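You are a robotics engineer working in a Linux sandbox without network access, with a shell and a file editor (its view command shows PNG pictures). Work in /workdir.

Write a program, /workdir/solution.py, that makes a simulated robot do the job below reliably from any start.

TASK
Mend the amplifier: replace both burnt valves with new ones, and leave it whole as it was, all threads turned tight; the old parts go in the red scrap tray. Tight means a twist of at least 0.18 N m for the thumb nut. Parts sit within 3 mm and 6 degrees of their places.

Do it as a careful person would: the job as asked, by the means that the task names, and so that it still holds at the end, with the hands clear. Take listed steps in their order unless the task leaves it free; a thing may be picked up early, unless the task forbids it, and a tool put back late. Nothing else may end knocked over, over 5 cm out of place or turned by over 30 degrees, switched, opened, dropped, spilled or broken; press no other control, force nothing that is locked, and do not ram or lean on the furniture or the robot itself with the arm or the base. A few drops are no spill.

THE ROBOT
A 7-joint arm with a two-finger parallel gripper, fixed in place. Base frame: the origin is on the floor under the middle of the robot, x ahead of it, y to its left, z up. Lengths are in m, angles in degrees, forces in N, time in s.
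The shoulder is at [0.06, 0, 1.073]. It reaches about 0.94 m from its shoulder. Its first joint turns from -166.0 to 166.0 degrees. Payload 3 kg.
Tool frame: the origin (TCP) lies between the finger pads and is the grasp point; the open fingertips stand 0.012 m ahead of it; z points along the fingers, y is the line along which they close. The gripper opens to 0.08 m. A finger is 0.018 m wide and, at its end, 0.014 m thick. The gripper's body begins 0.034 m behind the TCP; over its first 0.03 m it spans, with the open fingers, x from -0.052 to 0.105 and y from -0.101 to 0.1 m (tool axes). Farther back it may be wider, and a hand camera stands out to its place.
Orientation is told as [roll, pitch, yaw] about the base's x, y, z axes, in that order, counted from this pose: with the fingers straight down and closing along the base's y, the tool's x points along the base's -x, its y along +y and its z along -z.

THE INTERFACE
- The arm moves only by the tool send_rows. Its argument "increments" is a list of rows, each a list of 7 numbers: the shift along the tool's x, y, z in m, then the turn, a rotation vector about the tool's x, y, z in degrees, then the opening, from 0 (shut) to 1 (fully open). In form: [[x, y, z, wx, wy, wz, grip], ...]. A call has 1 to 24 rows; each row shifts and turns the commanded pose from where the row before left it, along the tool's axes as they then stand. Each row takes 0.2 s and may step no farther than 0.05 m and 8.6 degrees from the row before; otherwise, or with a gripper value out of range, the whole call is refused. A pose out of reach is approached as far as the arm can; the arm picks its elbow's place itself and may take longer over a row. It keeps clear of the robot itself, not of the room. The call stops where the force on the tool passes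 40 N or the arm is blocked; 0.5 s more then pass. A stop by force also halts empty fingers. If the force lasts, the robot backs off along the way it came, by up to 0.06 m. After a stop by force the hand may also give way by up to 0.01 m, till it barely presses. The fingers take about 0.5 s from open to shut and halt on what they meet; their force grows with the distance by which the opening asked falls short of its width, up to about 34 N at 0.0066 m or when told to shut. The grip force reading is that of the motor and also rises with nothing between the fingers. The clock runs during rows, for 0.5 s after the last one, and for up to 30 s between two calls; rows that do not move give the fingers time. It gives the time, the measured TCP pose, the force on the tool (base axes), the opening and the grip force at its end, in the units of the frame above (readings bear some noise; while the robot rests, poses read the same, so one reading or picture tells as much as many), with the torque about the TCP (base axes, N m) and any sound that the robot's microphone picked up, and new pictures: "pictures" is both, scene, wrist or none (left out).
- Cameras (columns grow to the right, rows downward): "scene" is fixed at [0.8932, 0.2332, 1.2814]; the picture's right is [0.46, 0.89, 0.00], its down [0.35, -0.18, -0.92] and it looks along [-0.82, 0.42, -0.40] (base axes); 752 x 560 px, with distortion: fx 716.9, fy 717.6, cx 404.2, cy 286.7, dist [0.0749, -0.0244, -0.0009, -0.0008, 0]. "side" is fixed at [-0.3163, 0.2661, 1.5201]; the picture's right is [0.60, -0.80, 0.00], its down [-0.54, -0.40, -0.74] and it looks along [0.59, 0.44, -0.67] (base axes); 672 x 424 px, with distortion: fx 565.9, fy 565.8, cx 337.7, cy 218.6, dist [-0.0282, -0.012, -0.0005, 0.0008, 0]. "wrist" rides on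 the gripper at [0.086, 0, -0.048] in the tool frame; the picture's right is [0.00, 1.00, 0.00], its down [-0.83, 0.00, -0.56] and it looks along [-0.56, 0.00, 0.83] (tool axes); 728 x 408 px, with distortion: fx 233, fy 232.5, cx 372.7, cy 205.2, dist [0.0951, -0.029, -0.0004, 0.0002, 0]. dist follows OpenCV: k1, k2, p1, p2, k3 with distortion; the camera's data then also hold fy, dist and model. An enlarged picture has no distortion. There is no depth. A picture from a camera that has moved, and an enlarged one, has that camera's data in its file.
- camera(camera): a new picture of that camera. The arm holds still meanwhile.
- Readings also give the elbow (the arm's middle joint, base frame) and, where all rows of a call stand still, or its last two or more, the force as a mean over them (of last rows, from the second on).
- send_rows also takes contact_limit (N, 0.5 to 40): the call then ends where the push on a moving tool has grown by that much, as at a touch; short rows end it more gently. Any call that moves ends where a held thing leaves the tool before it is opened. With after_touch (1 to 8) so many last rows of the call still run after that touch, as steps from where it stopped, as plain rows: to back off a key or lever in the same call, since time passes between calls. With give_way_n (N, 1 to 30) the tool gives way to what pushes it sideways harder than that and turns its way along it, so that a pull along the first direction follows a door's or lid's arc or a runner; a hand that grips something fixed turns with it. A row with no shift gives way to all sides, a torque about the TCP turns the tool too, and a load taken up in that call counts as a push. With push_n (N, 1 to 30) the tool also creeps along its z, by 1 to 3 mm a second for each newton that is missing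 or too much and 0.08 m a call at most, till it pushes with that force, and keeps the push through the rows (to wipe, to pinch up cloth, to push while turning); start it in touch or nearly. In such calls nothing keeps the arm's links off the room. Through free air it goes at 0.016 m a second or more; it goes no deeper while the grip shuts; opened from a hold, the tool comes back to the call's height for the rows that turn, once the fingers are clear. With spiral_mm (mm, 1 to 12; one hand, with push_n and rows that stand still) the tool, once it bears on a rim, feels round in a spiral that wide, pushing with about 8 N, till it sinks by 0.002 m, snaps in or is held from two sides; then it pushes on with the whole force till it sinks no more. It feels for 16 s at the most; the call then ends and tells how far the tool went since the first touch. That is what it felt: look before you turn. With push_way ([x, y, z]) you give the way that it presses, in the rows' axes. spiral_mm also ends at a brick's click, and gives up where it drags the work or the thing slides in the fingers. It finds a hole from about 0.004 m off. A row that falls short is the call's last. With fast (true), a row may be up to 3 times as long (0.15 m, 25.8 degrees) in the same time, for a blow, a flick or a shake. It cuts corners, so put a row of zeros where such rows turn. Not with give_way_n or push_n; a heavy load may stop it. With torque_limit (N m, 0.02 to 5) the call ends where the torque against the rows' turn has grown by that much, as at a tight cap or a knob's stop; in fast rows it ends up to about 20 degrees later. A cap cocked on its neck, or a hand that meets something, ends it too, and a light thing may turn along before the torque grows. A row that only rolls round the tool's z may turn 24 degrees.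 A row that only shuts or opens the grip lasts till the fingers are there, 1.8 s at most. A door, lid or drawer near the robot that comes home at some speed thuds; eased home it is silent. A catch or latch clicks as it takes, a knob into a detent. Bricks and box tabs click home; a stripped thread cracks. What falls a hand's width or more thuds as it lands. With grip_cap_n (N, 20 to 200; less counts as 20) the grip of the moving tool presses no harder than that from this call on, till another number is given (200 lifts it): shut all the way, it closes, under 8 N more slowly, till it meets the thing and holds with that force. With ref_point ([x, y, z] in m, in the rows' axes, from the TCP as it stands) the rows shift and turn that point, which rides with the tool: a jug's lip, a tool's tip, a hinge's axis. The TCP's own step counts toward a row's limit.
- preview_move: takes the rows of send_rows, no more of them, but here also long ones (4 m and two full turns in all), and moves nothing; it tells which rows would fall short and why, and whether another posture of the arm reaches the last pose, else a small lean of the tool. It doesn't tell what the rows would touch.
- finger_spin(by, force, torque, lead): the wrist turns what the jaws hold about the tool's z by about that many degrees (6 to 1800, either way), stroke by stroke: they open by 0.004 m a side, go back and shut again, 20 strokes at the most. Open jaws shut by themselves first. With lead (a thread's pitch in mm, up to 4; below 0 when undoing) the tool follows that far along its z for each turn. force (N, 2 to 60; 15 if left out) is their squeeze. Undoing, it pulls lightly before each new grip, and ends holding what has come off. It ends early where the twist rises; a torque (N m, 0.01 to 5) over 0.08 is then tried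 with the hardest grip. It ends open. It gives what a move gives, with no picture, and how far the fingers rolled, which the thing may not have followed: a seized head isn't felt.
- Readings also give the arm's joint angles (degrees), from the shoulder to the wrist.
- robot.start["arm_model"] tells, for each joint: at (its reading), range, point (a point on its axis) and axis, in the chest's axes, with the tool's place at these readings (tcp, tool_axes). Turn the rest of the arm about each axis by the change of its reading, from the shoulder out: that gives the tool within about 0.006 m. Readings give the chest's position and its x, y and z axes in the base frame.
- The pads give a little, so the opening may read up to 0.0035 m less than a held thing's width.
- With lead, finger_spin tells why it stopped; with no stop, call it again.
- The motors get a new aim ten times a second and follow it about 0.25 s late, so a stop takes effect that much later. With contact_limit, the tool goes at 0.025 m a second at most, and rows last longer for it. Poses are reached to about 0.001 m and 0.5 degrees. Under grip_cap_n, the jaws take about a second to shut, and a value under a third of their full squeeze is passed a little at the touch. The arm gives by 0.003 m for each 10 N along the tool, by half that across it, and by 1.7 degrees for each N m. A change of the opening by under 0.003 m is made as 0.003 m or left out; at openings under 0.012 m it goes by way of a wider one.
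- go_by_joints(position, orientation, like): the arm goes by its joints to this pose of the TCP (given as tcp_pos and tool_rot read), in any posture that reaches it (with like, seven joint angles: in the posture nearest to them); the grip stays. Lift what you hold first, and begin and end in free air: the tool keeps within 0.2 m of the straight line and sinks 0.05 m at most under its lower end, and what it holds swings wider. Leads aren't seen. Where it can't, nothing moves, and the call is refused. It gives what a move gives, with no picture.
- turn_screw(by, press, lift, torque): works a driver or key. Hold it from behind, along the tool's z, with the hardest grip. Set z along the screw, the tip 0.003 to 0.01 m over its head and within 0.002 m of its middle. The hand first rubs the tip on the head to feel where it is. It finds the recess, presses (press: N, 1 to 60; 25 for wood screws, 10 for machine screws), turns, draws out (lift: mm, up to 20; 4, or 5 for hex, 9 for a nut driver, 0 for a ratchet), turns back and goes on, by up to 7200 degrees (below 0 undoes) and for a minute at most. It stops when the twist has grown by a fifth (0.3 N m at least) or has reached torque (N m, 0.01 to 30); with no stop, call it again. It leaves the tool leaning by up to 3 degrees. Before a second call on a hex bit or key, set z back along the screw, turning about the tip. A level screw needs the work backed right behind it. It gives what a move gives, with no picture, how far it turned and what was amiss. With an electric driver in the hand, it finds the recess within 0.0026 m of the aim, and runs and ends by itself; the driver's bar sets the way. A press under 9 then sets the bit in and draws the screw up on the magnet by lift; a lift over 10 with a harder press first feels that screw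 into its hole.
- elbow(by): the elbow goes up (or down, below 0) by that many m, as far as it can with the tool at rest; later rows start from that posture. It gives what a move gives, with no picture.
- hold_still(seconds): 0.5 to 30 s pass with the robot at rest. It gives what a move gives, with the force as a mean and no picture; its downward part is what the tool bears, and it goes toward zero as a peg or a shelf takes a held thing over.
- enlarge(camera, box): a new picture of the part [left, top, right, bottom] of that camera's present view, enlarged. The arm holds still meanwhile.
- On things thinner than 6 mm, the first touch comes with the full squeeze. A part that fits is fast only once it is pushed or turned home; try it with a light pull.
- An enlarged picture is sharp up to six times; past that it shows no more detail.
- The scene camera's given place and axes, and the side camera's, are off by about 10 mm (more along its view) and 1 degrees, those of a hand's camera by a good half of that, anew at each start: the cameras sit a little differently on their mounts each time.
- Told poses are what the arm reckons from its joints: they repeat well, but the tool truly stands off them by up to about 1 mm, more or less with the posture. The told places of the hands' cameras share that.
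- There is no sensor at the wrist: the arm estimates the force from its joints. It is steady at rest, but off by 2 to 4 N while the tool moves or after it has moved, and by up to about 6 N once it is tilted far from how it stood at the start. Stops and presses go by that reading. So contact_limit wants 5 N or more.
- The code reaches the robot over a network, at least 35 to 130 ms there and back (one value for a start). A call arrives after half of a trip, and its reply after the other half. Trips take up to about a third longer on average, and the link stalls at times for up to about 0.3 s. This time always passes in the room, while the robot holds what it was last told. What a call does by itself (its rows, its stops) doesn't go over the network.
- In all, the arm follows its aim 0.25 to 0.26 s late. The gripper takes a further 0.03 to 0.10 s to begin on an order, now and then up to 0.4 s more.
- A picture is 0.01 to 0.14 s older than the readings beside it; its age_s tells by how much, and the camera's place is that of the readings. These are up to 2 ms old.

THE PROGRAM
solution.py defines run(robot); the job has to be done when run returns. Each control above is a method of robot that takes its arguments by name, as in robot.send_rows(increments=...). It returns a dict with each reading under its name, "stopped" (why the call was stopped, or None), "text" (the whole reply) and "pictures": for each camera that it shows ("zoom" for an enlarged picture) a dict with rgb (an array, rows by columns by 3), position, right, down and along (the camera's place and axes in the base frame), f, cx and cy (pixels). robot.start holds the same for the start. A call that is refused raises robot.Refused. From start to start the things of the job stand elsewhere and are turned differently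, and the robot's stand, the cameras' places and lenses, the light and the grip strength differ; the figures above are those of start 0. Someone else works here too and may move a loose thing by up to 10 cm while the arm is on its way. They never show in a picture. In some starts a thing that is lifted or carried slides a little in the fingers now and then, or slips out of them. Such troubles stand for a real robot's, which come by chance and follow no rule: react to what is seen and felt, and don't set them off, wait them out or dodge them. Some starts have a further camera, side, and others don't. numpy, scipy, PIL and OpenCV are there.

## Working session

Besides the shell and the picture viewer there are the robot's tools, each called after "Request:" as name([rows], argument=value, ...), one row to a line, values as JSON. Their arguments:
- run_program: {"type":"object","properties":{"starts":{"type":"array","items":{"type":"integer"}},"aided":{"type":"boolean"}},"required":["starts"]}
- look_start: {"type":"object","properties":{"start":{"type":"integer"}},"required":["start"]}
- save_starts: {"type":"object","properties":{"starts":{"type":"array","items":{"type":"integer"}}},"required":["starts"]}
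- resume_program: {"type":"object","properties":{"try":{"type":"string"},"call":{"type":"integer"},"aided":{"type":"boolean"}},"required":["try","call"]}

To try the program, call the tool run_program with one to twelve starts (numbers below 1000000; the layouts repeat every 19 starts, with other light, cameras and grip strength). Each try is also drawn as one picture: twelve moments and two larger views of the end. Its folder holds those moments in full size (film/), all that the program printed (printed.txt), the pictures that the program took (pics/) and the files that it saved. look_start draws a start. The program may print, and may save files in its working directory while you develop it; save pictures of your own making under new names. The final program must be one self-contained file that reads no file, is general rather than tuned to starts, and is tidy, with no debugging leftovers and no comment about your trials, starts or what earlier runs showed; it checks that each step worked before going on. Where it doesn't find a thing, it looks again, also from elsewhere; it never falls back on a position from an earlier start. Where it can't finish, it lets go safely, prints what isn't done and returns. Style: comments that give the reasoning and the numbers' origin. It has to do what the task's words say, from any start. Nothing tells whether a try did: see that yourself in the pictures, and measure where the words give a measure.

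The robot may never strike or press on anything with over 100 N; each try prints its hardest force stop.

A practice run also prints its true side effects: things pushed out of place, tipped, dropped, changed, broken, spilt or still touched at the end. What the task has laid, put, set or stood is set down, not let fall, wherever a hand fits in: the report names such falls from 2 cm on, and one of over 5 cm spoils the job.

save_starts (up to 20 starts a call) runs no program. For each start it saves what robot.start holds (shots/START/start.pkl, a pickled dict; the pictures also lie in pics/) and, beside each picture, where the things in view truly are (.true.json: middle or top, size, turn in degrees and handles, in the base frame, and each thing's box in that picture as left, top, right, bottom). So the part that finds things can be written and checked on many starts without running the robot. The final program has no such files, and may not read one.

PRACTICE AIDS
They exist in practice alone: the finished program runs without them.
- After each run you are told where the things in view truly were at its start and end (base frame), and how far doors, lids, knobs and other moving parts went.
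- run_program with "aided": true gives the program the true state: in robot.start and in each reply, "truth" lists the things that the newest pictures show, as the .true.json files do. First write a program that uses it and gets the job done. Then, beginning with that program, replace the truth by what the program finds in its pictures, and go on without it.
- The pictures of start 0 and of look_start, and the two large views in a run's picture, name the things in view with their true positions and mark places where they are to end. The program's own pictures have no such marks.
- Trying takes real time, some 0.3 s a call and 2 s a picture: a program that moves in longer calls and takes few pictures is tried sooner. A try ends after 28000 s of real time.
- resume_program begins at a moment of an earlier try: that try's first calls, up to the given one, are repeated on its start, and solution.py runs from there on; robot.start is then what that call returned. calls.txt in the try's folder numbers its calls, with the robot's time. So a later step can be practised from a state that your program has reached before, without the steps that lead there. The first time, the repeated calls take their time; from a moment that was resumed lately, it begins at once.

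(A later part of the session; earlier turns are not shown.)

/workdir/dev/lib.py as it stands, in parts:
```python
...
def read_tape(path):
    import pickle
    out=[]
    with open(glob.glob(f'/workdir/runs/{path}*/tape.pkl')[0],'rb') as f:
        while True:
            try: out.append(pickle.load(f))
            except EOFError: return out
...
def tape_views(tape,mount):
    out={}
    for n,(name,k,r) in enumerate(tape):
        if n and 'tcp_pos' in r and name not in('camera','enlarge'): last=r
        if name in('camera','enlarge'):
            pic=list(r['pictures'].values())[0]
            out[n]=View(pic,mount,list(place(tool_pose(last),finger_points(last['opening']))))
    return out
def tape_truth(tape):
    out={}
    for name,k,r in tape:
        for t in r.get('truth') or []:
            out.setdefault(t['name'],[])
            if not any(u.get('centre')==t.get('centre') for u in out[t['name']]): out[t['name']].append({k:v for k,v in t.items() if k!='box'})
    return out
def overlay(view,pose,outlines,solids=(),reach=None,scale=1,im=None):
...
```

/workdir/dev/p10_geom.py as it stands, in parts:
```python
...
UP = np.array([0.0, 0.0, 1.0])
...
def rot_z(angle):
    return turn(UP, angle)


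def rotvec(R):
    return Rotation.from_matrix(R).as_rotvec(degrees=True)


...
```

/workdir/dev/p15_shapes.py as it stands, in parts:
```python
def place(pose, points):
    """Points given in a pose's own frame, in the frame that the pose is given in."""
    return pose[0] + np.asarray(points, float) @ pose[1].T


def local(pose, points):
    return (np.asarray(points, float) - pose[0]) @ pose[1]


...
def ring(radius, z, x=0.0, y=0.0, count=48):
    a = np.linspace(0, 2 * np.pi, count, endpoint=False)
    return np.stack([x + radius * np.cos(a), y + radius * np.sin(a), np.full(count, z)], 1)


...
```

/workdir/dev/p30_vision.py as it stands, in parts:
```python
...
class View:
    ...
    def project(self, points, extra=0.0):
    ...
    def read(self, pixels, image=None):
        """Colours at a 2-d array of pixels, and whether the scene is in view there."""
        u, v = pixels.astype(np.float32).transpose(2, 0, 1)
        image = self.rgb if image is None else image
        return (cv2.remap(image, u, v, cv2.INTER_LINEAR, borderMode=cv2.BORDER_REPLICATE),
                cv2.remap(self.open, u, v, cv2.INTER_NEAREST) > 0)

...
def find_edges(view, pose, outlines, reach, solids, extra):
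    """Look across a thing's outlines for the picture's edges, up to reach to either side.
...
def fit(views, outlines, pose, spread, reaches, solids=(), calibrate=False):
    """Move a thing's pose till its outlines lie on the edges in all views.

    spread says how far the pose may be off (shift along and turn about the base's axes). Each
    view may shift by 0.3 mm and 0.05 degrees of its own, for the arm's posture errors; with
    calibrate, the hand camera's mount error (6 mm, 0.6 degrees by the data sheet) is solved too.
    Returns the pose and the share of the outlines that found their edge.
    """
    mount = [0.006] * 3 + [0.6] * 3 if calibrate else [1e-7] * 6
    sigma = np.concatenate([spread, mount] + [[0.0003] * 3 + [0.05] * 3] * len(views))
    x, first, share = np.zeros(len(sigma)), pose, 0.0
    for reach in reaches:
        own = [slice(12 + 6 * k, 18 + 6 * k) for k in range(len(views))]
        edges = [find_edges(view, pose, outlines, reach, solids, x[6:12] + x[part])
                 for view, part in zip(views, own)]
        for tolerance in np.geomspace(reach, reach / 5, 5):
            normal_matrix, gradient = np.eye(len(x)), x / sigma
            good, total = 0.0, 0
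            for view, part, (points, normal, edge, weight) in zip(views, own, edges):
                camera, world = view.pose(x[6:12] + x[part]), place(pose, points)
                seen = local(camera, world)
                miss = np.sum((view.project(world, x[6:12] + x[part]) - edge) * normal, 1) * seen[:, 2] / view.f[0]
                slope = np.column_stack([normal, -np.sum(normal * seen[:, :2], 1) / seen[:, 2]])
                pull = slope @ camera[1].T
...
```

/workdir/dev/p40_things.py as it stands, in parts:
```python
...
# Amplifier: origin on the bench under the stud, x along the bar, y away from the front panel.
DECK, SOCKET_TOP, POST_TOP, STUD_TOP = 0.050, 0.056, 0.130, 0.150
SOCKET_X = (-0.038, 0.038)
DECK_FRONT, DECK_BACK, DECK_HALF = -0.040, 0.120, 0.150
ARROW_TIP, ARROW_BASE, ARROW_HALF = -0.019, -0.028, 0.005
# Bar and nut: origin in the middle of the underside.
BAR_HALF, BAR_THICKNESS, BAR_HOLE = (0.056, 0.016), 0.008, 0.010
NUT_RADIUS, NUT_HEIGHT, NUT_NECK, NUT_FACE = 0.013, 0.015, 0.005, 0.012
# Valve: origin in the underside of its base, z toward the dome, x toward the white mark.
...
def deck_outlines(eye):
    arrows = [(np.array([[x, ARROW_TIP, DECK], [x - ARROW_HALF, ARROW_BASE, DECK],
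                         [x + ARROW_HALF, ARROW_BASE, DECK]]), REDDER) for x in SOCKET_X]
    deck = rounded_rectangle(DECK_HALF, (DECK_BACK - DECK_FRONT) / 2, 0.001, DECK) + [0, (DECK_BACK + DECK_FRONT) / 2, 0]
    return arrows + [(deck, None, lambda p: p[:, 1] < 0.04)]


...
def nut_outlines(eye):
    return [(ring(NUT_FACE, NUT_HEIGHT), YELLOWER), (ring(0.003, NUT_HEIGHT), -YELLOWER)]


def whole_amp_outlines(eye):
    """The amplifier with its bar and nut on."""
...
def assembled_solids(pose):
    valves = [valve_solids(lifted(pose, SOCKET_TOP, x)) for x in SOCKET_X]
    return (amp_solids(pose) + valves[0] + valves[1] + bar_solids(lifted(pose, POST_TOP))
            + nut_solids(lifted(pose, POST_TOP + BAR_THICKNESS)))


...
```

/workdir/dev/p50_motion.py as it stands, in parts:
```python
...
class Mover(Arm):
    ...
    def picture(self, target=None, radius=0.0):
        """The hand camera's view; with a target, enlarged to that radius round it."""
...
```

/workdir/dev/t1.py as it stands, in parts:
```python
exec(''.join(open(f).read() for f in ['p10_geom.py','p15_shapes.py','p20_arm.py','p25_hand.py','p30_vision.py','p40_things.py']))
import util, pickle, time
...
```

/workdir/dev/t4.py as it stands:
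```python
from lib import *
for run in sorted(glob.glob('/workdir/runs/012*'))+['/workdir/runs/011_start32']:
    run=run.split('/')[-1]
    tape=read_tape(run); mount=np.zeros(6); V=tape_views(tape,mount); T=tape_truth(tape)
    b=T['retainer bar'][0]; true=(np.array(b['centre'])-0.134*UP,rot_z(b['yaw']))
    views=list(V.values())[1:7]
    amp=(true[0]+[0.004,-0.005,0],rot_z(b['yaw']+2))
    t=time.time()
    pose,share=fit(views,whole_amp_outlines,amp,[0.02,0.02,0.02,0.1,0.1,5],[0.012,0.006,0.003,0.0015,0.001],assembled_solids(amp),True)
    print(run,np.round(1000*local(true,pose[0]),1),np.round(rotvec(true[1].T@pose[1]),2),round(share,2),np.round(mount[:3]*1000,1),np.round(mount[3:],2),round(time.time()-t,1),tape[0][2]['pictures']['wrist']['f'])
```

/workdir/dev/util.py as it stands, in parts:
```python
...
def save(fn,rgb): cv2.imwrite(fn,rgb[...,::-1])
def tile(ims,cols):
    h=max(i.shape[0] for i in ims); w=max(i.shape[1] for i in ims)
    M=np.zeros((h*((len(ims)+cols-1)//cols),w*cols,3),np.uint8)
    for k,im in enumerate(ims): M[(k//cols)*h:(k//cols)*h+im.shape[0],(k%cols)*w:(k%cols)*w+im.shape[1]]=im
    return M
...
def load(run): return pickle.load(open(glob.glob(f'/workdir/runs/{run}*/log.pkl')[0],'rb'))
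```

```bash
cd /workdir/dev; cut -c1-150 ../runs/012_start19/log.txt | head -22; cat > t5.py <<'E'
from lib import *
run=sys.argv[1]
tape=read_tape(run); mount=np.zeros(6); V=tape_views(tape,mount); T=tape_truth(tape)
b=T['retainer bar'][0]; amp=(np.array(b['centre'])-0.134*UP,rot_z(b['yaw']))
views=list(V.values())[1:7]
pose,share=fit(views,whole_amp_outlines,amp,[0.02,0.02,0.02,0.1,0.1,5],[0.012,0.006,0.003,0.0015,0.001],assembled_solids(amp),True)
print(pose[0],rotvec(pose[1]),share,mount)
util.save('/workdir/pics/a.png',util.tile([overlay(v,pose,whole_amp_outlines,assembled_solids(pose)) for v in views],2))
E
python3 t5.py 012_start19
```

```text
#1 send_r 11r t3 [-0.0735, 0.3867, 1.1301] [0, 0, 29] F [0, -1, 2] o 0.0799 0 q [16, -80, 55, 130, 58, 109, 29]  out of reach, approached as far as th
#2 camera wrist
#3 send_r 11r t6 [-0.0355, 0.4757, 1.125] [-4, 6, 49] F [-1, -1, 1] o 0.0799 0 q [-7, -79, 61, 113, 64, 117, 3]  out of reach, approached as far as th
#4 enlarge wrist [347, 217, 493, 299]
#5 send_r 8r t7 [-0.035, 0.4768, 1.1243] [-4, 5, 49] F [-1, -2, 1] o 0.0799 0 q [-7, -80, 61, 113, 64, 117, 3]  out of reach, approached as far as the
#6 enlarge wrist [347, 216, 493, 298]
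#7 send_r 8r t8 [-0.0343, 0.4777, 1.1231] [-4, 5, 49] F [-1, -2, 1] o 0.0799 0 q [-7, -80, 62, 113, 64, 117, 3]  out of reach, approached as far as th
#8 enlarge wrist [347, 216, 493, 298]
#9 send_r 10r t10 [-0.0193, 0.5135, 1.0907] [0, 0, 57] F [1, -1, 2] o 0.0799 0 q [-7, -80, 66, 115, 70, 107, -5]  out of reach, approached as far as t
#10 enlarge wrist [312, 193, 470, 282]
#11 send_r 15r t11 [-0.0189, 0.5133, 1.091] [0, 0, 57] F [1, 0, 2] o 0.0799 0 q [-7, -80, 66, 116, 70, 107, -5]  out of reach, approached as far as th
#12 enlarge wrist [312, 192, 470, 281]
#13 send_r 24r t12 [-0.0189, 0.5133, 1.091] [0, 0, 57] F [1, 0, 2] o 0.0799 0 q [-7, -80, 66, 116, 70, 107, -5]  out of reach, approached as far as th
#14 enlarge wrist [312, 192, 470, 281]
[0.0447, 0.6873, 0.7428] [0.0041, -0.0452, -2.8959] 0.47929999232292175 [0.0018, 0.0032, 0.0024, 1.1172, 0.9318, 0.646]
#15 send_r 11r t14 [-0.019, 0.5133, 1.091] [0, 0, 57] F [1, 0, 2] o 0.0799 0 q [-7, -80, 66, 116, 70, 107, -5]  out of reach, approached as far as the
#16 enlarge wrist [103, 170, 415, 345]
#17 send_r 13r t16 [-0.0189, 0.5133, 1.091] [0, 0, 57] F [1, 0, 2] o 0.0799 0 q [-7, -80, 66, 116, 70, 107, -5]  out of reach, approached as far as th
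#18 enlarge wrist [200, 231, 368, 325]
#19 send_r 13r t17 [-0.019, 0.5133, 1.091] [0, 0, 57] F [1, 0, 2] o 0.0799 0 q [-7, -80, 66, 116, 70, 107, -5]  out of reach, approached as far as the
#20 enlarge wrist [200, 231, 368, 325]
#21 send_r 12r t18 [-0.0189, 0.5133, 1.091] [0, 0, 57] F [1, 0, 2] o 0.0799 0 q [-7, -80, 66, 116, 70, 107, -5]  out of reach, approached as far as th
[0.05964999 0.67710611 0.73101191] [ 0.06708841 -0.02316343 -0.65264805] 0.85902923 [-0.00637586 -0.0030776   0.00151985  1.21914035 -1.01520233  0.35628725]
```

```bash
cd /workdir/dev; cat > t6.py <<'E'
from lib import *
import scipy.sparse as sp
names=['arrowL','arrowR','deck','bar','holeL','holeR','nut','nuthole']
runs=[r.split('/')[-1] for r in sorted(glob.glob('/workdir/runs/012*'))[1:]]+['011_start32']
rows=[];Tr=[]
for ri,run in enumerate(runs):
    tape=read_tape(run); mount=np.zeros(6); V=tape_views(tape,mount); T=tape_truth(tape)
    b=T['retainer bar'][0]; true=(np.array(b['centre'])-0.134*UP,rot_z(b['yaw']))
    views=list(V.values())[1:7]
    pose,share=fit(views,whole_amp_outlines,true,[0.02,0.02,0.02,0.1,0.1,5],[0.012,0.006,0.003,0.0015],assembled_solids(true),True)
    Tr.append((true,pose,mount.copy()))
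    for vi,view in enumerate(views):
        for g in range(8):
            pts,normal,edge,w=find_edges(view,pose,lambda e:[whole_amp_outlines(e)[g]],0.002,assembled_solids(pose),0.0)
            if not len(pts): continue
            camera=view.pose(); world=place(pose,pts); seen=local(camera,world)
            miss=np.sum((view.project(world)-edge)*normal,1)*seen[:,2]/view.f[0]
            slope=np.column_stack([normal,-np.sum(normal*seen[:,:2],1)/seen[:,2]]); pull=slope@camera[1].T
            rows.append(dict(r=ri,v=vi,g=g,miss=miss,w=w,pull=pull@pose[1],rot=np.radians(np.cross(pts,pull@pose[1])),cam=np.hstack([-slope,np.radians(np.cross(slope,seen))]),foc=np.sum(normal*seen[:,:2],1),px=seen[:,2]/view.f[0],pts=pts,normal=normal,seen=seen))
pickle.dump((runs,Tr,rows),open('/tmp/rows.pkl','wb'))
E
python3 t6.py; cat > t7.py <<'E'
from lib import *
runs,Tr,rows=pickle.load(open('/tmp/rows.pkl','rb'))
names=['arrowL','arrowR','deck','bar','holeL','holeR','nut','nuthole']
def solve(fs,vs=(0.0003,0.05),gs=0.002,show=True):
    NR=len(runs); per=13+36; G0=NR*per; N=G0+8*5
    sig=np.concatenate([[0.02]*3+[0.02,0.02,5]+[0.006]*3+[0.6]*3+[fs]+([vs[0]]*3+[vs[1]]*3)*6]*NR+[[gs,gs,gs,gs,gs]]*8)
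    sig[G0+3*5:G0+3*5+3]=1e-7
    x0=np.zeros(N)
    for r in range(NR): x0[r*per+6:r*per+12]=Tr[r][2]
    J=[];M=[];W=[]
    for R in rows:
        j=np.zeros((len(R['miss']),N)); o=R['r']*per
        j[:,o:o+3]=R['pull']; j[:,o+3:o+6]=R['rot']; j[:,o+6:o+12]=R['cam']; j[:,o+12]=R['foc']; j[:,o+13+6*R['v']:o+19+6*R['v']]=R['cam']
        j[:,G0+5*R['g']:G0+5*R['g']+3]=R['pull']; j[:,G0+5*R['g']+3]=np.linalg.norm(R['pull'][:,:2],axis=1)
        if R['g']<2: j[:,G0+5*R['g']+4]=R['pull'][:,1]*(R['pts'][:,1]+0.0235)/0.0045
        if R['g'] in(2,3): j[:,G0+5*R['g']+4]=R['pull'][:,0]*np.sign(R['pts'][:,0])
        J.append(j);M.append(R['miss']);W.append(R['w'])
    J=np.vstack(J);M=np.concatenate(M);W=np.concatenate(W); x=np.zeros(N)
    for tol in (0.002,0.001,0.0005,0.0003,0.0002,0.0002):
        r=M+J@x; w=W/(1+(r/tol)**2)**2/0.0005**2
        Js=J*sig; x=sig*np.linalg.solve(Js.T@(w[:,None]*Js)+np.eye(N),-Js.T@(w*M)-x0/sig)
    r=M+J@x
    print('fs',fs,vs,'median resid mm',np.round(1000*np.median(np.abs(r[W>0.5])),3))
    for k in range(NR):
        true,pose,mount=Tr[k]; d=x[k*per:(k+1)*per]
        print(runs[k],np.round(1000*local(true,place(pose,d[:3])),1),np.round(rotvec(true[1].T@pose[1])+d[3:6],2),np.round(1000*(mount+d[6:12])[:3],1),np.round((mount+d[6:12])[3:],2),'f%',round(100*d[12],2),'view',np.round(d[13:].reshape(6,6).std(0)*[1000,1000,1000,1,1,1],2))
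    if show:
        for g in range(8): print(names[g],np.round(1000*x[G0+5*g:G0+5*g+5],2))
solve(1e-7); solve(0.02); solve(0.02,(0.0006,0.1))
E
python3 t7.py
```

```text
fs 1e-07 (0.0003, 0.05) median resid mm 0.088
012_start20 [-1.   1.4  0.4] [ 0.17 -0.02  0.14] [ 2.1  5.8 -8.2] [-0.67  0.04 -0.23] f% -0.0 view [0.13 0.28 0.12 0.03 0.02 0.02]
012_start21 [ 0.3 -0.3  0.5] [ 0.32  0.03 -0.23] [-5.5  5.2 -8.7] [ 0.53 -0.01  0.26] f% -0.0 view [0.12 0.09 0.08 0.03 0.02 0.02]
012_start22 [ 0.7 -1.7  2.4] [ 0.14  0.02 -0.06] [ -3.5   1.4 -10. ] [-0.14 -0.11 -0.9 ] f% 0.0 view [0.12 0.29 0.14 0.04 0.02 0.02]
012_start23 [-0.8 -0.   1. ] [ 0.24  0.1  -0.36] [-3.   0.1 -3.5] [0.02 0.36 0.15] f% -0.0 view [0.1  0.13 0.09 0.02 0.02 0.02]
012_start24 [0.9 1.2 1.8] [ 0.15 -0.1  -0.26] [ 0.7  5.6 -0.5] [0.09 0.3  0.52] f% -0.0 view [0.08 0.13 0.07 0.02 0.02 0.02]
012_start26 [ 0.6 -0.1  0.2] [ 0.25  0.05 -0.24] [ 2.8 -0.7  4. ] [0.7  0.72 0.03] f% -0.0 view [0.11 0.16 0.2  0.02 0.03 0.02]
012_start31 [ 0.3  0.7 -0. ] [ 0.39 -0.04 -0.05] [-0.6 -0.8  2.6] [0.71 0.14 0.21] f% -0.0 view [0.12 0.12 0.22 0.02 0.02 0.01]
012_start33 [-1.6  0.9  1.4] [ 0.26  0.04 -0.3 ] [-2.8  6.2 -0.1] [-0.35  0.11  0.35] f% -0.0 view [0.12 0.06 0.1  0.01 0.02 0.02]
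012_start37 [ 0.9 -0.8 -0.6] [ 0.12 -0.07  0.22] [ -5.4   5.1 -12. ] [ 1.02  0.17 -0.37] f% 0.0 view [0.12 0.17 0.09 0.02 0.02 0.03]
011_start32 [-1.8  0.8  1.9] [ 0.14 -0.05 -0.27] [-0.2  2.1  1.2] [-0.09 -0.25  0.08] f% -0.0 view [0.09 0.1  0.09 0.01 0.02 0.02]
arrowL [-0.07 -0.09  3.29 -0.07  0.18]
arrowR [ 0.08 -0.19  3.1  -0.13  0.08]
deck [-0.04  1.39  2.08  0.1   0.22]
bar [-0.   -0.   -0.   -0.08 -0.12]
holeL [ 0.1   0.15 -0.39 -0.    0.  ]
holeR [0.01 0.03 0.   0.18 0.  ]
nut [0.   0.1  0.01 0.4  0.  ]
nuthole [0.16 0.13 0.18 0.16 0.  ]
fs 0.02 (0.0003, 0.05) median resid mm 0.086
012_start20 [-1.   1.5  0.8] [ 0.17 -0.02  0.15] [ 2.1  5.8 -7.7] [-0.72  0.04 -0.23] f% -0.67 view [0.1  0.36 0.1  0.04 0.02 0.02]
012_start21 [ 0.3 -0.3  1.1] [ 0.32  0.03 -0.16] [-5.6  5.3 -8.2] [0.47 0.02 0.2 ] f% -0.81 view [0.12 0.08 0.09 0.03 0.01 0.02]
012_start22 [ 0.7 -1.6  2.5] [ 0.14  0.02 -0.06] [ -3.4   1.5 -10.3] [-0.13 -0.14 -0.91] f% -0.21 view [0.12 0.26 0.16 0.03 0.02 0.02]
012_start23 [-0.9  0.1  1.3] [ 0.24  0.1  -0.32] [-3.   0.1 -3.1] [-0.02  0.37  0.11] f% -0.59 view [0.09 0.09 0.09 0.01 0.02 0.02]
012_start24 [0.8 1.3 2. ] [ 0.15 -0.11 -0.27] [0.7 5.6 0. ] [0.06 0.3  0.52] f% -0.64 view [0.08 0.14 0.09 0.02 0.02 0.02]
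012_start26 [ 0.5 -0.   0.4] [ 0.25  0.05 -0.23] [ 2.8 -0.6  4.3] [0.68 0.71 0.02] f% -0.53 view [0.09 0.15 0.17 0.02 0.02 0.01]
012_start31 [0.3 0.8 0.3] [ 0.39 -0.04 -0.01] [-0.7 -0.9  3.3] [0.64 0.15 0.16] f% -0.8 view [0.13 0.11 0.18 0.02 0.02 0.01]
012_start33 [-1.6  1.   1.7] [ 0.26  0.04 -0.26] [-2.9  6.2  0.3] [-0.37  0.13  0.31] f% -0.64 view [0.09 0.05 0.07 0.01 0.02 0.02]
012_start37 [ 0.9 -0.7 -0.8] [ 0.13 -0.07  0.25] [ -5.4   5.1 -11.7] [ 1.04  0.17 -0.41] f% -0.37 view [0.13 0.16 0.09 0.02 0.02 0.03]
011_start32 [-1.8  0.9  2.1] [ 0.14 -0.05 -0.26] [-0.1  2.2  1.5] [-0.1  -0.27  0.06] f% -0.53 view [0.08 0.07 0.08 0.01 0.02 0.02]
arrowL [-0.25 -0.16  2.87 -0.07  0.22]
arrowR [ 0.26 -0.29  2.67 -0.12  0.08]
deck [-0.03  1.43  1.63  0.3   0.82]
bar [-0.   -0.   -0.   -0.04  0.01]
holeL [-0.01  0.14 -0.43  0.02  0.  ]
holeR [ 0.11  0.02 -0.06  0.2   0.  ]
nut [-0.01  0.1   0.01  0.42  0.  ]
nuthole [0.19 0.12 0.15 0.18 0.  ]
fs 0.02 (0.0006, 0.1) median resid mm 0.08
012_start20 [-1.1  2.  -0. ] [ 0.16 -0.02  0.12] [ 2.   4.3 -6.1] [-0.93  0.06 -0.2 ] f% -1.01 view [0.23 0.78 0.47 0.09 0.06 0.04]
012_start21 [ 0.2 -0.3  0.8] [ 0.32  0.03 -0.19] [-5.5  5.4 -8.3] [0.54 0.01 0.23] f% -0.65 view [0.18 0.15 0.11 0.08 0.03 0.03]
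012_start22 [ 0.8 -1.6  1.9] [ 0.15  0.02 -0.04] [ -3.3   1.6 -10.5] [-0.03 -0.16 -0.94] f% 0.02 view [0.23 0.4  0.34 0.07 0.05 0.02]
012_start23 [-0.8  0.1  1.4] [ 0.24  0.1  -0.35] [-3.1  0.1 -3.2] [-0.04  0.38  0.16] f% -0.7 view [0.14 0.06 0.12 0.03 0.04 0.05]
012_start24 [0.9 1.2 1.9] [ 0.15 -0.11 -0.32] [ 0.7  5.5 -0.2] [0.04 0.27 0.58] f% -0.6 view [0.11 0.33 0.24 0.07 0.04 0.06]
012_start26 [ 0.5 -0.1  0.9] [ 0.24  0.04 -0.26] [ 2.9 -0.2  3.2] [0.73 0.69 0.03] f% -0.22 view [0.06 0.23 0.24 0.07 0.05 0.02]
012_start31 [0.4 0.8 0.9] [ 0.39 -0.04 -0.1 ] [-0.6 -0.4  2.6] [0.68 0.13 0.26] f% -0.8 view [0.24 0.22 0.29 0.06 0.04 0.02]
012_start33 [-1.6  0.9  1.9] [ 0.26  0.04 -0.24] [-3.   6.1  0.2] [-0.44  0.17  0.3 ] f% -0.78 view [0.1  0.16 0.06 0.05 0.05 0.04]
012_start37 [ 0.7 -0.8 -0.7] [ 0.12 -0.07  0.11] [ -5.3   5.2 -11.4] [ 1.07  0.14 -0.24] f% -0.64 view [0.26 0.21 0.3  0.05 0.06 0.07]
011_start32 [-1.7  0.7  1.9] [ 0.15 -0.05 -0.22] [0.  2.3 0.8] [-0.02 -0.3   0.02] f% -0.17 view [0.13 0.2  0.38 0.05 0.06 0.05]
arrowL [-0.29 -0.16  2.43 -0.04  0.21]
arrowR [ 0.31 -0.29  2.4  -0.12  0.14]
deck [-0.01  1.34  1.46  0.27  1.01]
bar [-0.   -0.   -0.   -0.03  0.04]
holeL [-0.03  0.16 -0.44  0.01  0.  ]
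holeR [ 0.14  0.02 -0.08  0.21  0.  ]
nut [-0.02  0.09  0.01  0.44  0.  ]
nuthole [0.23 0.1  0.04 0.22 0.  ]
```

```bash
cd /workdir/dev; python3 - <<'E'
s=open('p40_things.py').read()
s=s.replace("DECK, SOCKET_TOP, POST_TOP, STUD_TOP = 0.050,","DECK, SOCKET_TOP, POST_TOP, STUD_TOP = 0.052,")
s=s.replace("-0.040, 0.120, 0.150","-0.038, 0.122, 0.150")
s=s.replace("ARROW_TIP, ARROW_BASE, ARROW_HALF = -0.019, -0.028, 0.005","ARROW_TIP, ARROW_BASE, ARROW_HALF, ARROW_TOP = -0.0187, -0.0278, 0.005, 0.0527")
s=s.replace("""[[x, ARROW_TIP, DECK], [x - ARROW_HALF, ARROW_BASE, DECK],
                         [x + ARROW_HALF, ARROW_BASE, DECK]]""","""[[x, ARROW_TIP, ARROW_TOP], [x - ARROW_HALF, ARROW_BASE, ARROW_TOP],
                         [x + ARROW_HALF, ARROW_BASE, ARROW_TOP]]""")
s=s.replace("0.013, 0.015, 0.005, 0.012","0.013, 0.015, 0.005, 0.0124").replace("ring(0.003, NUT_HEIGHT)","ring(0.0032, NUT_HEIGHT)")
open('p40_things.py','w').write(s)
E
python3 t4.py; python3 t6.py; sed -i 's/^solve(1e-7); .*/solve(1e-7); solve(0.02)/' t7.py; python3 t7.py | tail -19
cat > t5.py <<'E'
from lib import *
ims=[]
for run in ('012_start20','012_start23','012_start26'):
    tape=read_tape(run); mount=np.zeros(6); V=tape_views(tape,mount)
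    ims+=[cv2.resize(v.picture['rgb'],None,fx=0.68,fy=0.68,interpolation=cv2.INTER_AREA) for v in list(V.values())[7:12]]+[cv2.resize(list(V.values())[0].picture['rgb'],None,fx=0.68,fy=0.68,interpolation=cv2.INTER_AREA)]
util.save('/workdir/pics/a.png',util.tile(ims,3))
E
python3 t5.py
```

```text
012_start19 [  8.6   5.  -10.4] [ 0.   -0.01  1.7 ] 0.35 [ 0.   0.4 -0.5] [0.15 0.05 0.22] 1.1 233.0
012_start20 [2.1 0.6 2.3] [ 0.06  0.02 -0.18] 0.53 [ 2.7  4.8 -4.5] [-0.79 -0.17  0.04] 1.1 233.0
012_start21 [ 0.5 -1.1  0.9] [-0.   -0.01 -0.09] 0.85 [-5.3  5.7 -8.1] [ 0.68 -0.04  0.11] 1.1 233.0
012_start22 [ 0.7 -2.7  2.9] [-0.16  0.01 -0.05] 0.79 [-3.4  2.  -9.8] [-0.03 -0.13 -0.89] 1.1 233.0
012_start23 [-0.6 -0.8  1.2] [-0.03 -0.   -0.32] 0.84 [-2.7  0.5 -3.4] [0.1  0.29 0.09] 1.2 233.0
012_start24 [0.8 0.5 2.3] [-0.   -0.1   0.05] 0.86 [ 0.9  6.1 -0.4] [0.15 0.31 0.2 ] 1.1 233.0
012_start26 [ 1.  -0.4  2.1] [ 0.03 -0.12 -0.19] 0.85 [3.3 0.5 2.1] [ 0.73  0.59 -0.09] 1.1 233.0
012_start31 [ 0.4 -0.1  2.4] [-0.02 -0.04  0.09] 0.87 [-0.8  0.9  0.3] [0.84 0.2  0.08] 1.0 233.0
012_start33 [-1.1 -0.   1.3] [ 0.01 -0.21 -0.07] 0.84 [-2.1  6.6 -0.3] [-0.26  0.03  0.04] 1.0 233.0
012_start37 [ 1.3 -1.1  1. ] [ 0.04 -0.11  0.33] 0.83 [ -4.9   5.9 -12.8] [ 1.04  0.   -0.33] 1.0 233.0
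011_start32 [-1.7  0.2  1.8] [ 0.   -0.08 -0.19] 0.84 [0.1 2.1 1.6] [-0.09 -0.29 -0.  ] 1.0 233.0
fs 0.02 (0.0003, 0.05) median resid mm 0.061
012_start20 [-1.1  0.6 -0.3] [ 0.09 -0.03  0.08] [ 2.3  7.8 -7.6] [-0.39  0.01 -0.18] f% -0.36 view [0.1  0.13 0.11 0.02 0.01 0.02]
012_start21 [ 0.5 -1.  -1.6] [ 0.01 -0.03  0.05] [-5.4  3.1 -6.8] [ 0.27 -0.02 -0.03] f% -0.16 view [0.1  0.09 0.04 0.02 0.02 0.01]
012_start22 [ 0.7 -2.6  1. ] [-0.19 -0.03  0.07] [-3.3  0.3 -8.9] [-0.3  -0.14 -1.04] f% -0.15 view [0.13 0.19 0.16 0.04 0.02 0.02]
012_start23 [-0.7 -0.8 -0.6] [-0.04  0.01 -0.15] [-2.6 -1.3 -2.1] [-0.19  0.26 -0.1 ] f% -0.17 view [0.06 0.12 0.11 0.02 0.02 0.02]
012_start24 [0.8 0.5 0.7] [-0.01 -0.12  0.06] [1.2 4.2 1.5] [-0.17  0.22  0.16] f% -0.39 view [0.06 0.08 0.08 0.02 0.03 0.03]
012_start26 [ 0.8 -0.5  0.9] [ 0.05 -0.06 -0.07] [ 3.3 -0.9  3.3] [ 0.5   0.6  -0.22] f% -0.17 view [0.09 0.08 0.09 0.03 0.03 0.02]
012_start31 [ 0.3 -0.1  0.7] [ 0.   -0.05  0.03] [-0.6 -0.9  1.9] [0.56 0.14 0.12] f% -0.23 view [0.11 0.07 0.11 0.02 0.03 0.02]
012_start33 [-1.6 -0.1 -0.1] [ 0.03 -0.05  0.02] [-2.   4.9  1. ] [-0.51 -0.01 -0.04] f% 0.01 view [0.14 0.07 0.16 0.01 0.02 0.01]
012_start37 [ 1.  -1.  -1.4] [ 0.04 -0.15  0.38] [ -4.7   2.9 -11.1] [ 0.58 -0.05 -0.43] f% -0.08 view [0.31 0.2  0.16 0.02 0.05 0.07]
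011_start32 [-1.8  0.2  0.3] [-0.01 -0.05  0.04] [0.3 0.4 2.7] [-0.39 -0.33 -0.26] f% -0.05 view [0.1  0.05 0.13 0.01 0.02 0.03]
arrowL [-0.04  0.14  1.59 -0.03 -0.14]
arrowR [ 0.11  0.16  1.57 -0.04 -0.13]
deck [-0.13  0.09  1.6   0.06  0.22]
bar [-0.   -0.   -0.   -0.08  0.02]
holeL [-0.04  0.01 -0.21  0.2   0.  ]
holeR [ 0.07 -0.04 -0.23  0.2   0.  ]
nut [0.03 0.03 0.02 0.05 0.  ]
nuthole [ 0.01  0.03 -0.02  0.01  0.  ]
```

View /workdir/pics/a.png

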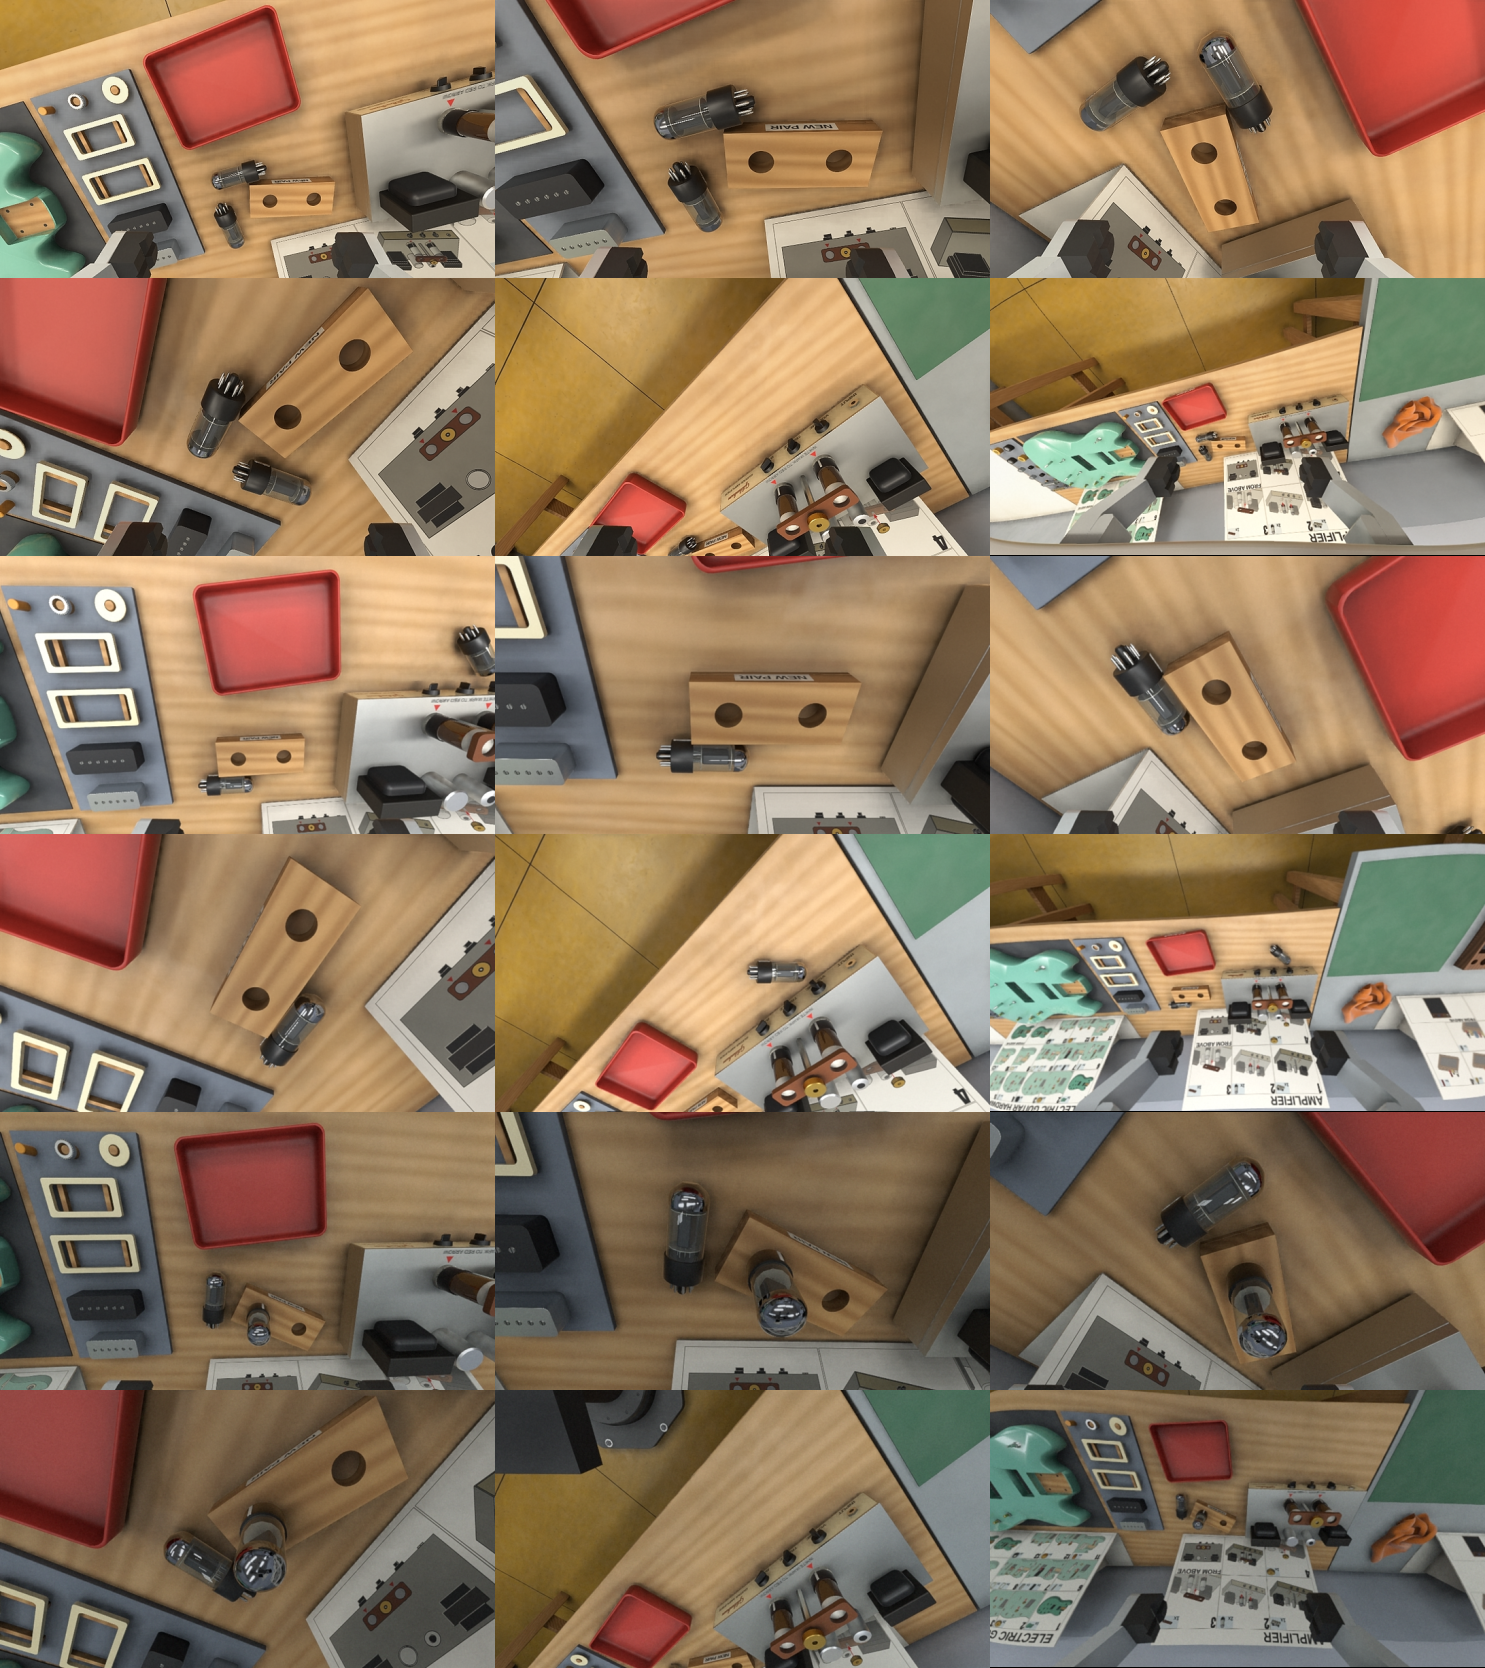

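```bash
cd /workdir/dev; python3 - <<'E'
s=open('p40_things.py').read()
s=s.replace("DECK, SOCKET_TOP, POST_TOP, STUD_TOP = 0.052, 0.056","DECK, SOCKET_TOP, POST_TOP, STUD_TOP = 0.054, 0.060")
s=s.replace("-0.0187, -0.0278, 0.005, 0.0527","-0.0187, -0.0276, 0.005, 0.0546")
s=s.replace("(0.056, 0.016), 0.008, 0.010","(0.056, 0.016), 0.008, 0.0102")
open('p40_things.py','w').write(s)
s=open('p30_vision.py').read()
s=s.replace("""    mount = [0.006] * 3 + [0.6] * 3 if calibrate else [1e-7] * 6
    sigma = np.concatenate([spread, mount] + [[0.0003] * 3 + [0.05] * 3] * len(views))
    x, first, share = np.zeros(len(sigma)), pose, 0.0
    for reach in reaches:
        own = [slice(12 + 6 * k, 18 + 6 * k) for k in range(len(views))]
""","""    mount = [0.006] * 3 + [0.6] * 3 if calibrate else [1e-7] * 6
    own = [slice(12 + 6 * k, 18 + 6 * k) for k in range(len(views))]
    x, first, share = np.zeros(own[-1].stop), pose, 0.0
    for reach in reaches:
        # While the mount is still unknown, each view has to find its edges by itself.
        slack = reach if calibrate and reach > 0.002 else 0.0003
        sigma = np.concatenate([spread, mount] + [[slack] * 3 + [0.05] * 3] * len(views))
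""")
open('p30_vision.py','w').write(s)
s=open('t4.py').read()
s=s.replace("[0.012,0.006,0.003,0.0015,0.001]","[0.014,0.01,0.006,0.003,0.002,0.0015,0.001]")
open('t4.py','w').write(s)
E
python3 t4.py
```

```text
012_start19 [-9.5 -2.3 11.4] [ 0.03  0.01 -0.22] 0.39 [  7.3  -7.5 -20.5] [-0.66  0.15  0.16] 1.6 233.0
012_start20 [-1.1  0.5 -0.8] [ 0.06 -0.02  0.08] 0.95 [ 2.4  7.5 -8.1] [-0.4  -0.01 -0.18] 1.5 233.0
012_start21 [ 0.4 -0.9 -2.2] [0.03 0.01 0.1 ] 0.94 [-5.5  2.7 -6.7] [ 0.24  0.01 -0.06] 1.5 233.0
012_start22 [ 0.7 -2.7  0.4] [-0.21  0.    0.1 ] 0.94 [-3.4 -0.1 -8.8] [-0.36 -0.13 -1.07] 1.5 233.0
012_start23 [-0.8 -0.8 -1. ] [-0.01  0.05 -0.13] 0.93 [-2.6 -1.5 -2.2] [-0.22  0.27 -0.1 ] 1.5 233.0
012_start24 [0.6 0.6 0. ] [ 0.06 -0.01  0.06] 0.95 [1.2 3.8 1.2] [-0.18  0.23  0.18] 1.5 233.0
012_start26 [ 0.6 -0.3  0.4] [ 0.13  0.06 -0.03] 0.94 [ 3.3 -1.3  3.4] [ 0.46  0.61 -0.25] 1.5 233.0
012_start31 [0.3 0.  0.2] [ 0.07 -0.04  0.03] 0.94 [-0.5 -1.3  1.8] [0.52 0.12 0.12] 1.5 233.0
012_start33 [-1.8 -0.1 -0.5] [0.05 0.03 0.03] 0.92 [-2.1  4.7  1.2] [-0.53  0.01 -0.03] 1.5 233.0
012_start37 [ 1.1 -1.1 -1.8] [-0.02 -0.18  0.38] 0.94 [ -4.8   2.5 -11.1] [ 0.53 -0.03 -0.42] 1.5 233.0
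011_start32 [-2.1  0.3 -0. ] [0.05 0.04 0.06] 0.93 [0.3 0.2 2.9] [-0.41 -0.32 -0.25] 1.5 233.0
```

```bash
cd /workdir/dev; cat > t5.py <<'E'
from lib import *
ims=[]
for run,k,j in (('012_start20',9,0),('012_start23',9,1),('012_start26',9,0),('012_start31',8,0),('012_start33',8,1),('012_start37',9,0)):
    tape=read_tape(run); mount=np.zeros(6); V=list(tape_views(tape,mount).values()); T=tape_truth(tape)
    v=V[k]; u=v.project(np.array(T['power valve'][j]['centre'])).astype(int)
    im=np.pad(v.picture['rgb'],((100,100),(100,100),(0,0)))[u[1]:u[1]+200,u[0]:u[0]+200]
    ims.append(cv2.resize(im,None,fx=2.5,fy=2.5,interpolation=cv2.INTER_CUBIC))
util.save('/workdir/pics/a.png',util.tile(ims,3))
E
python3 t5.py
```

```text
(no output)
```

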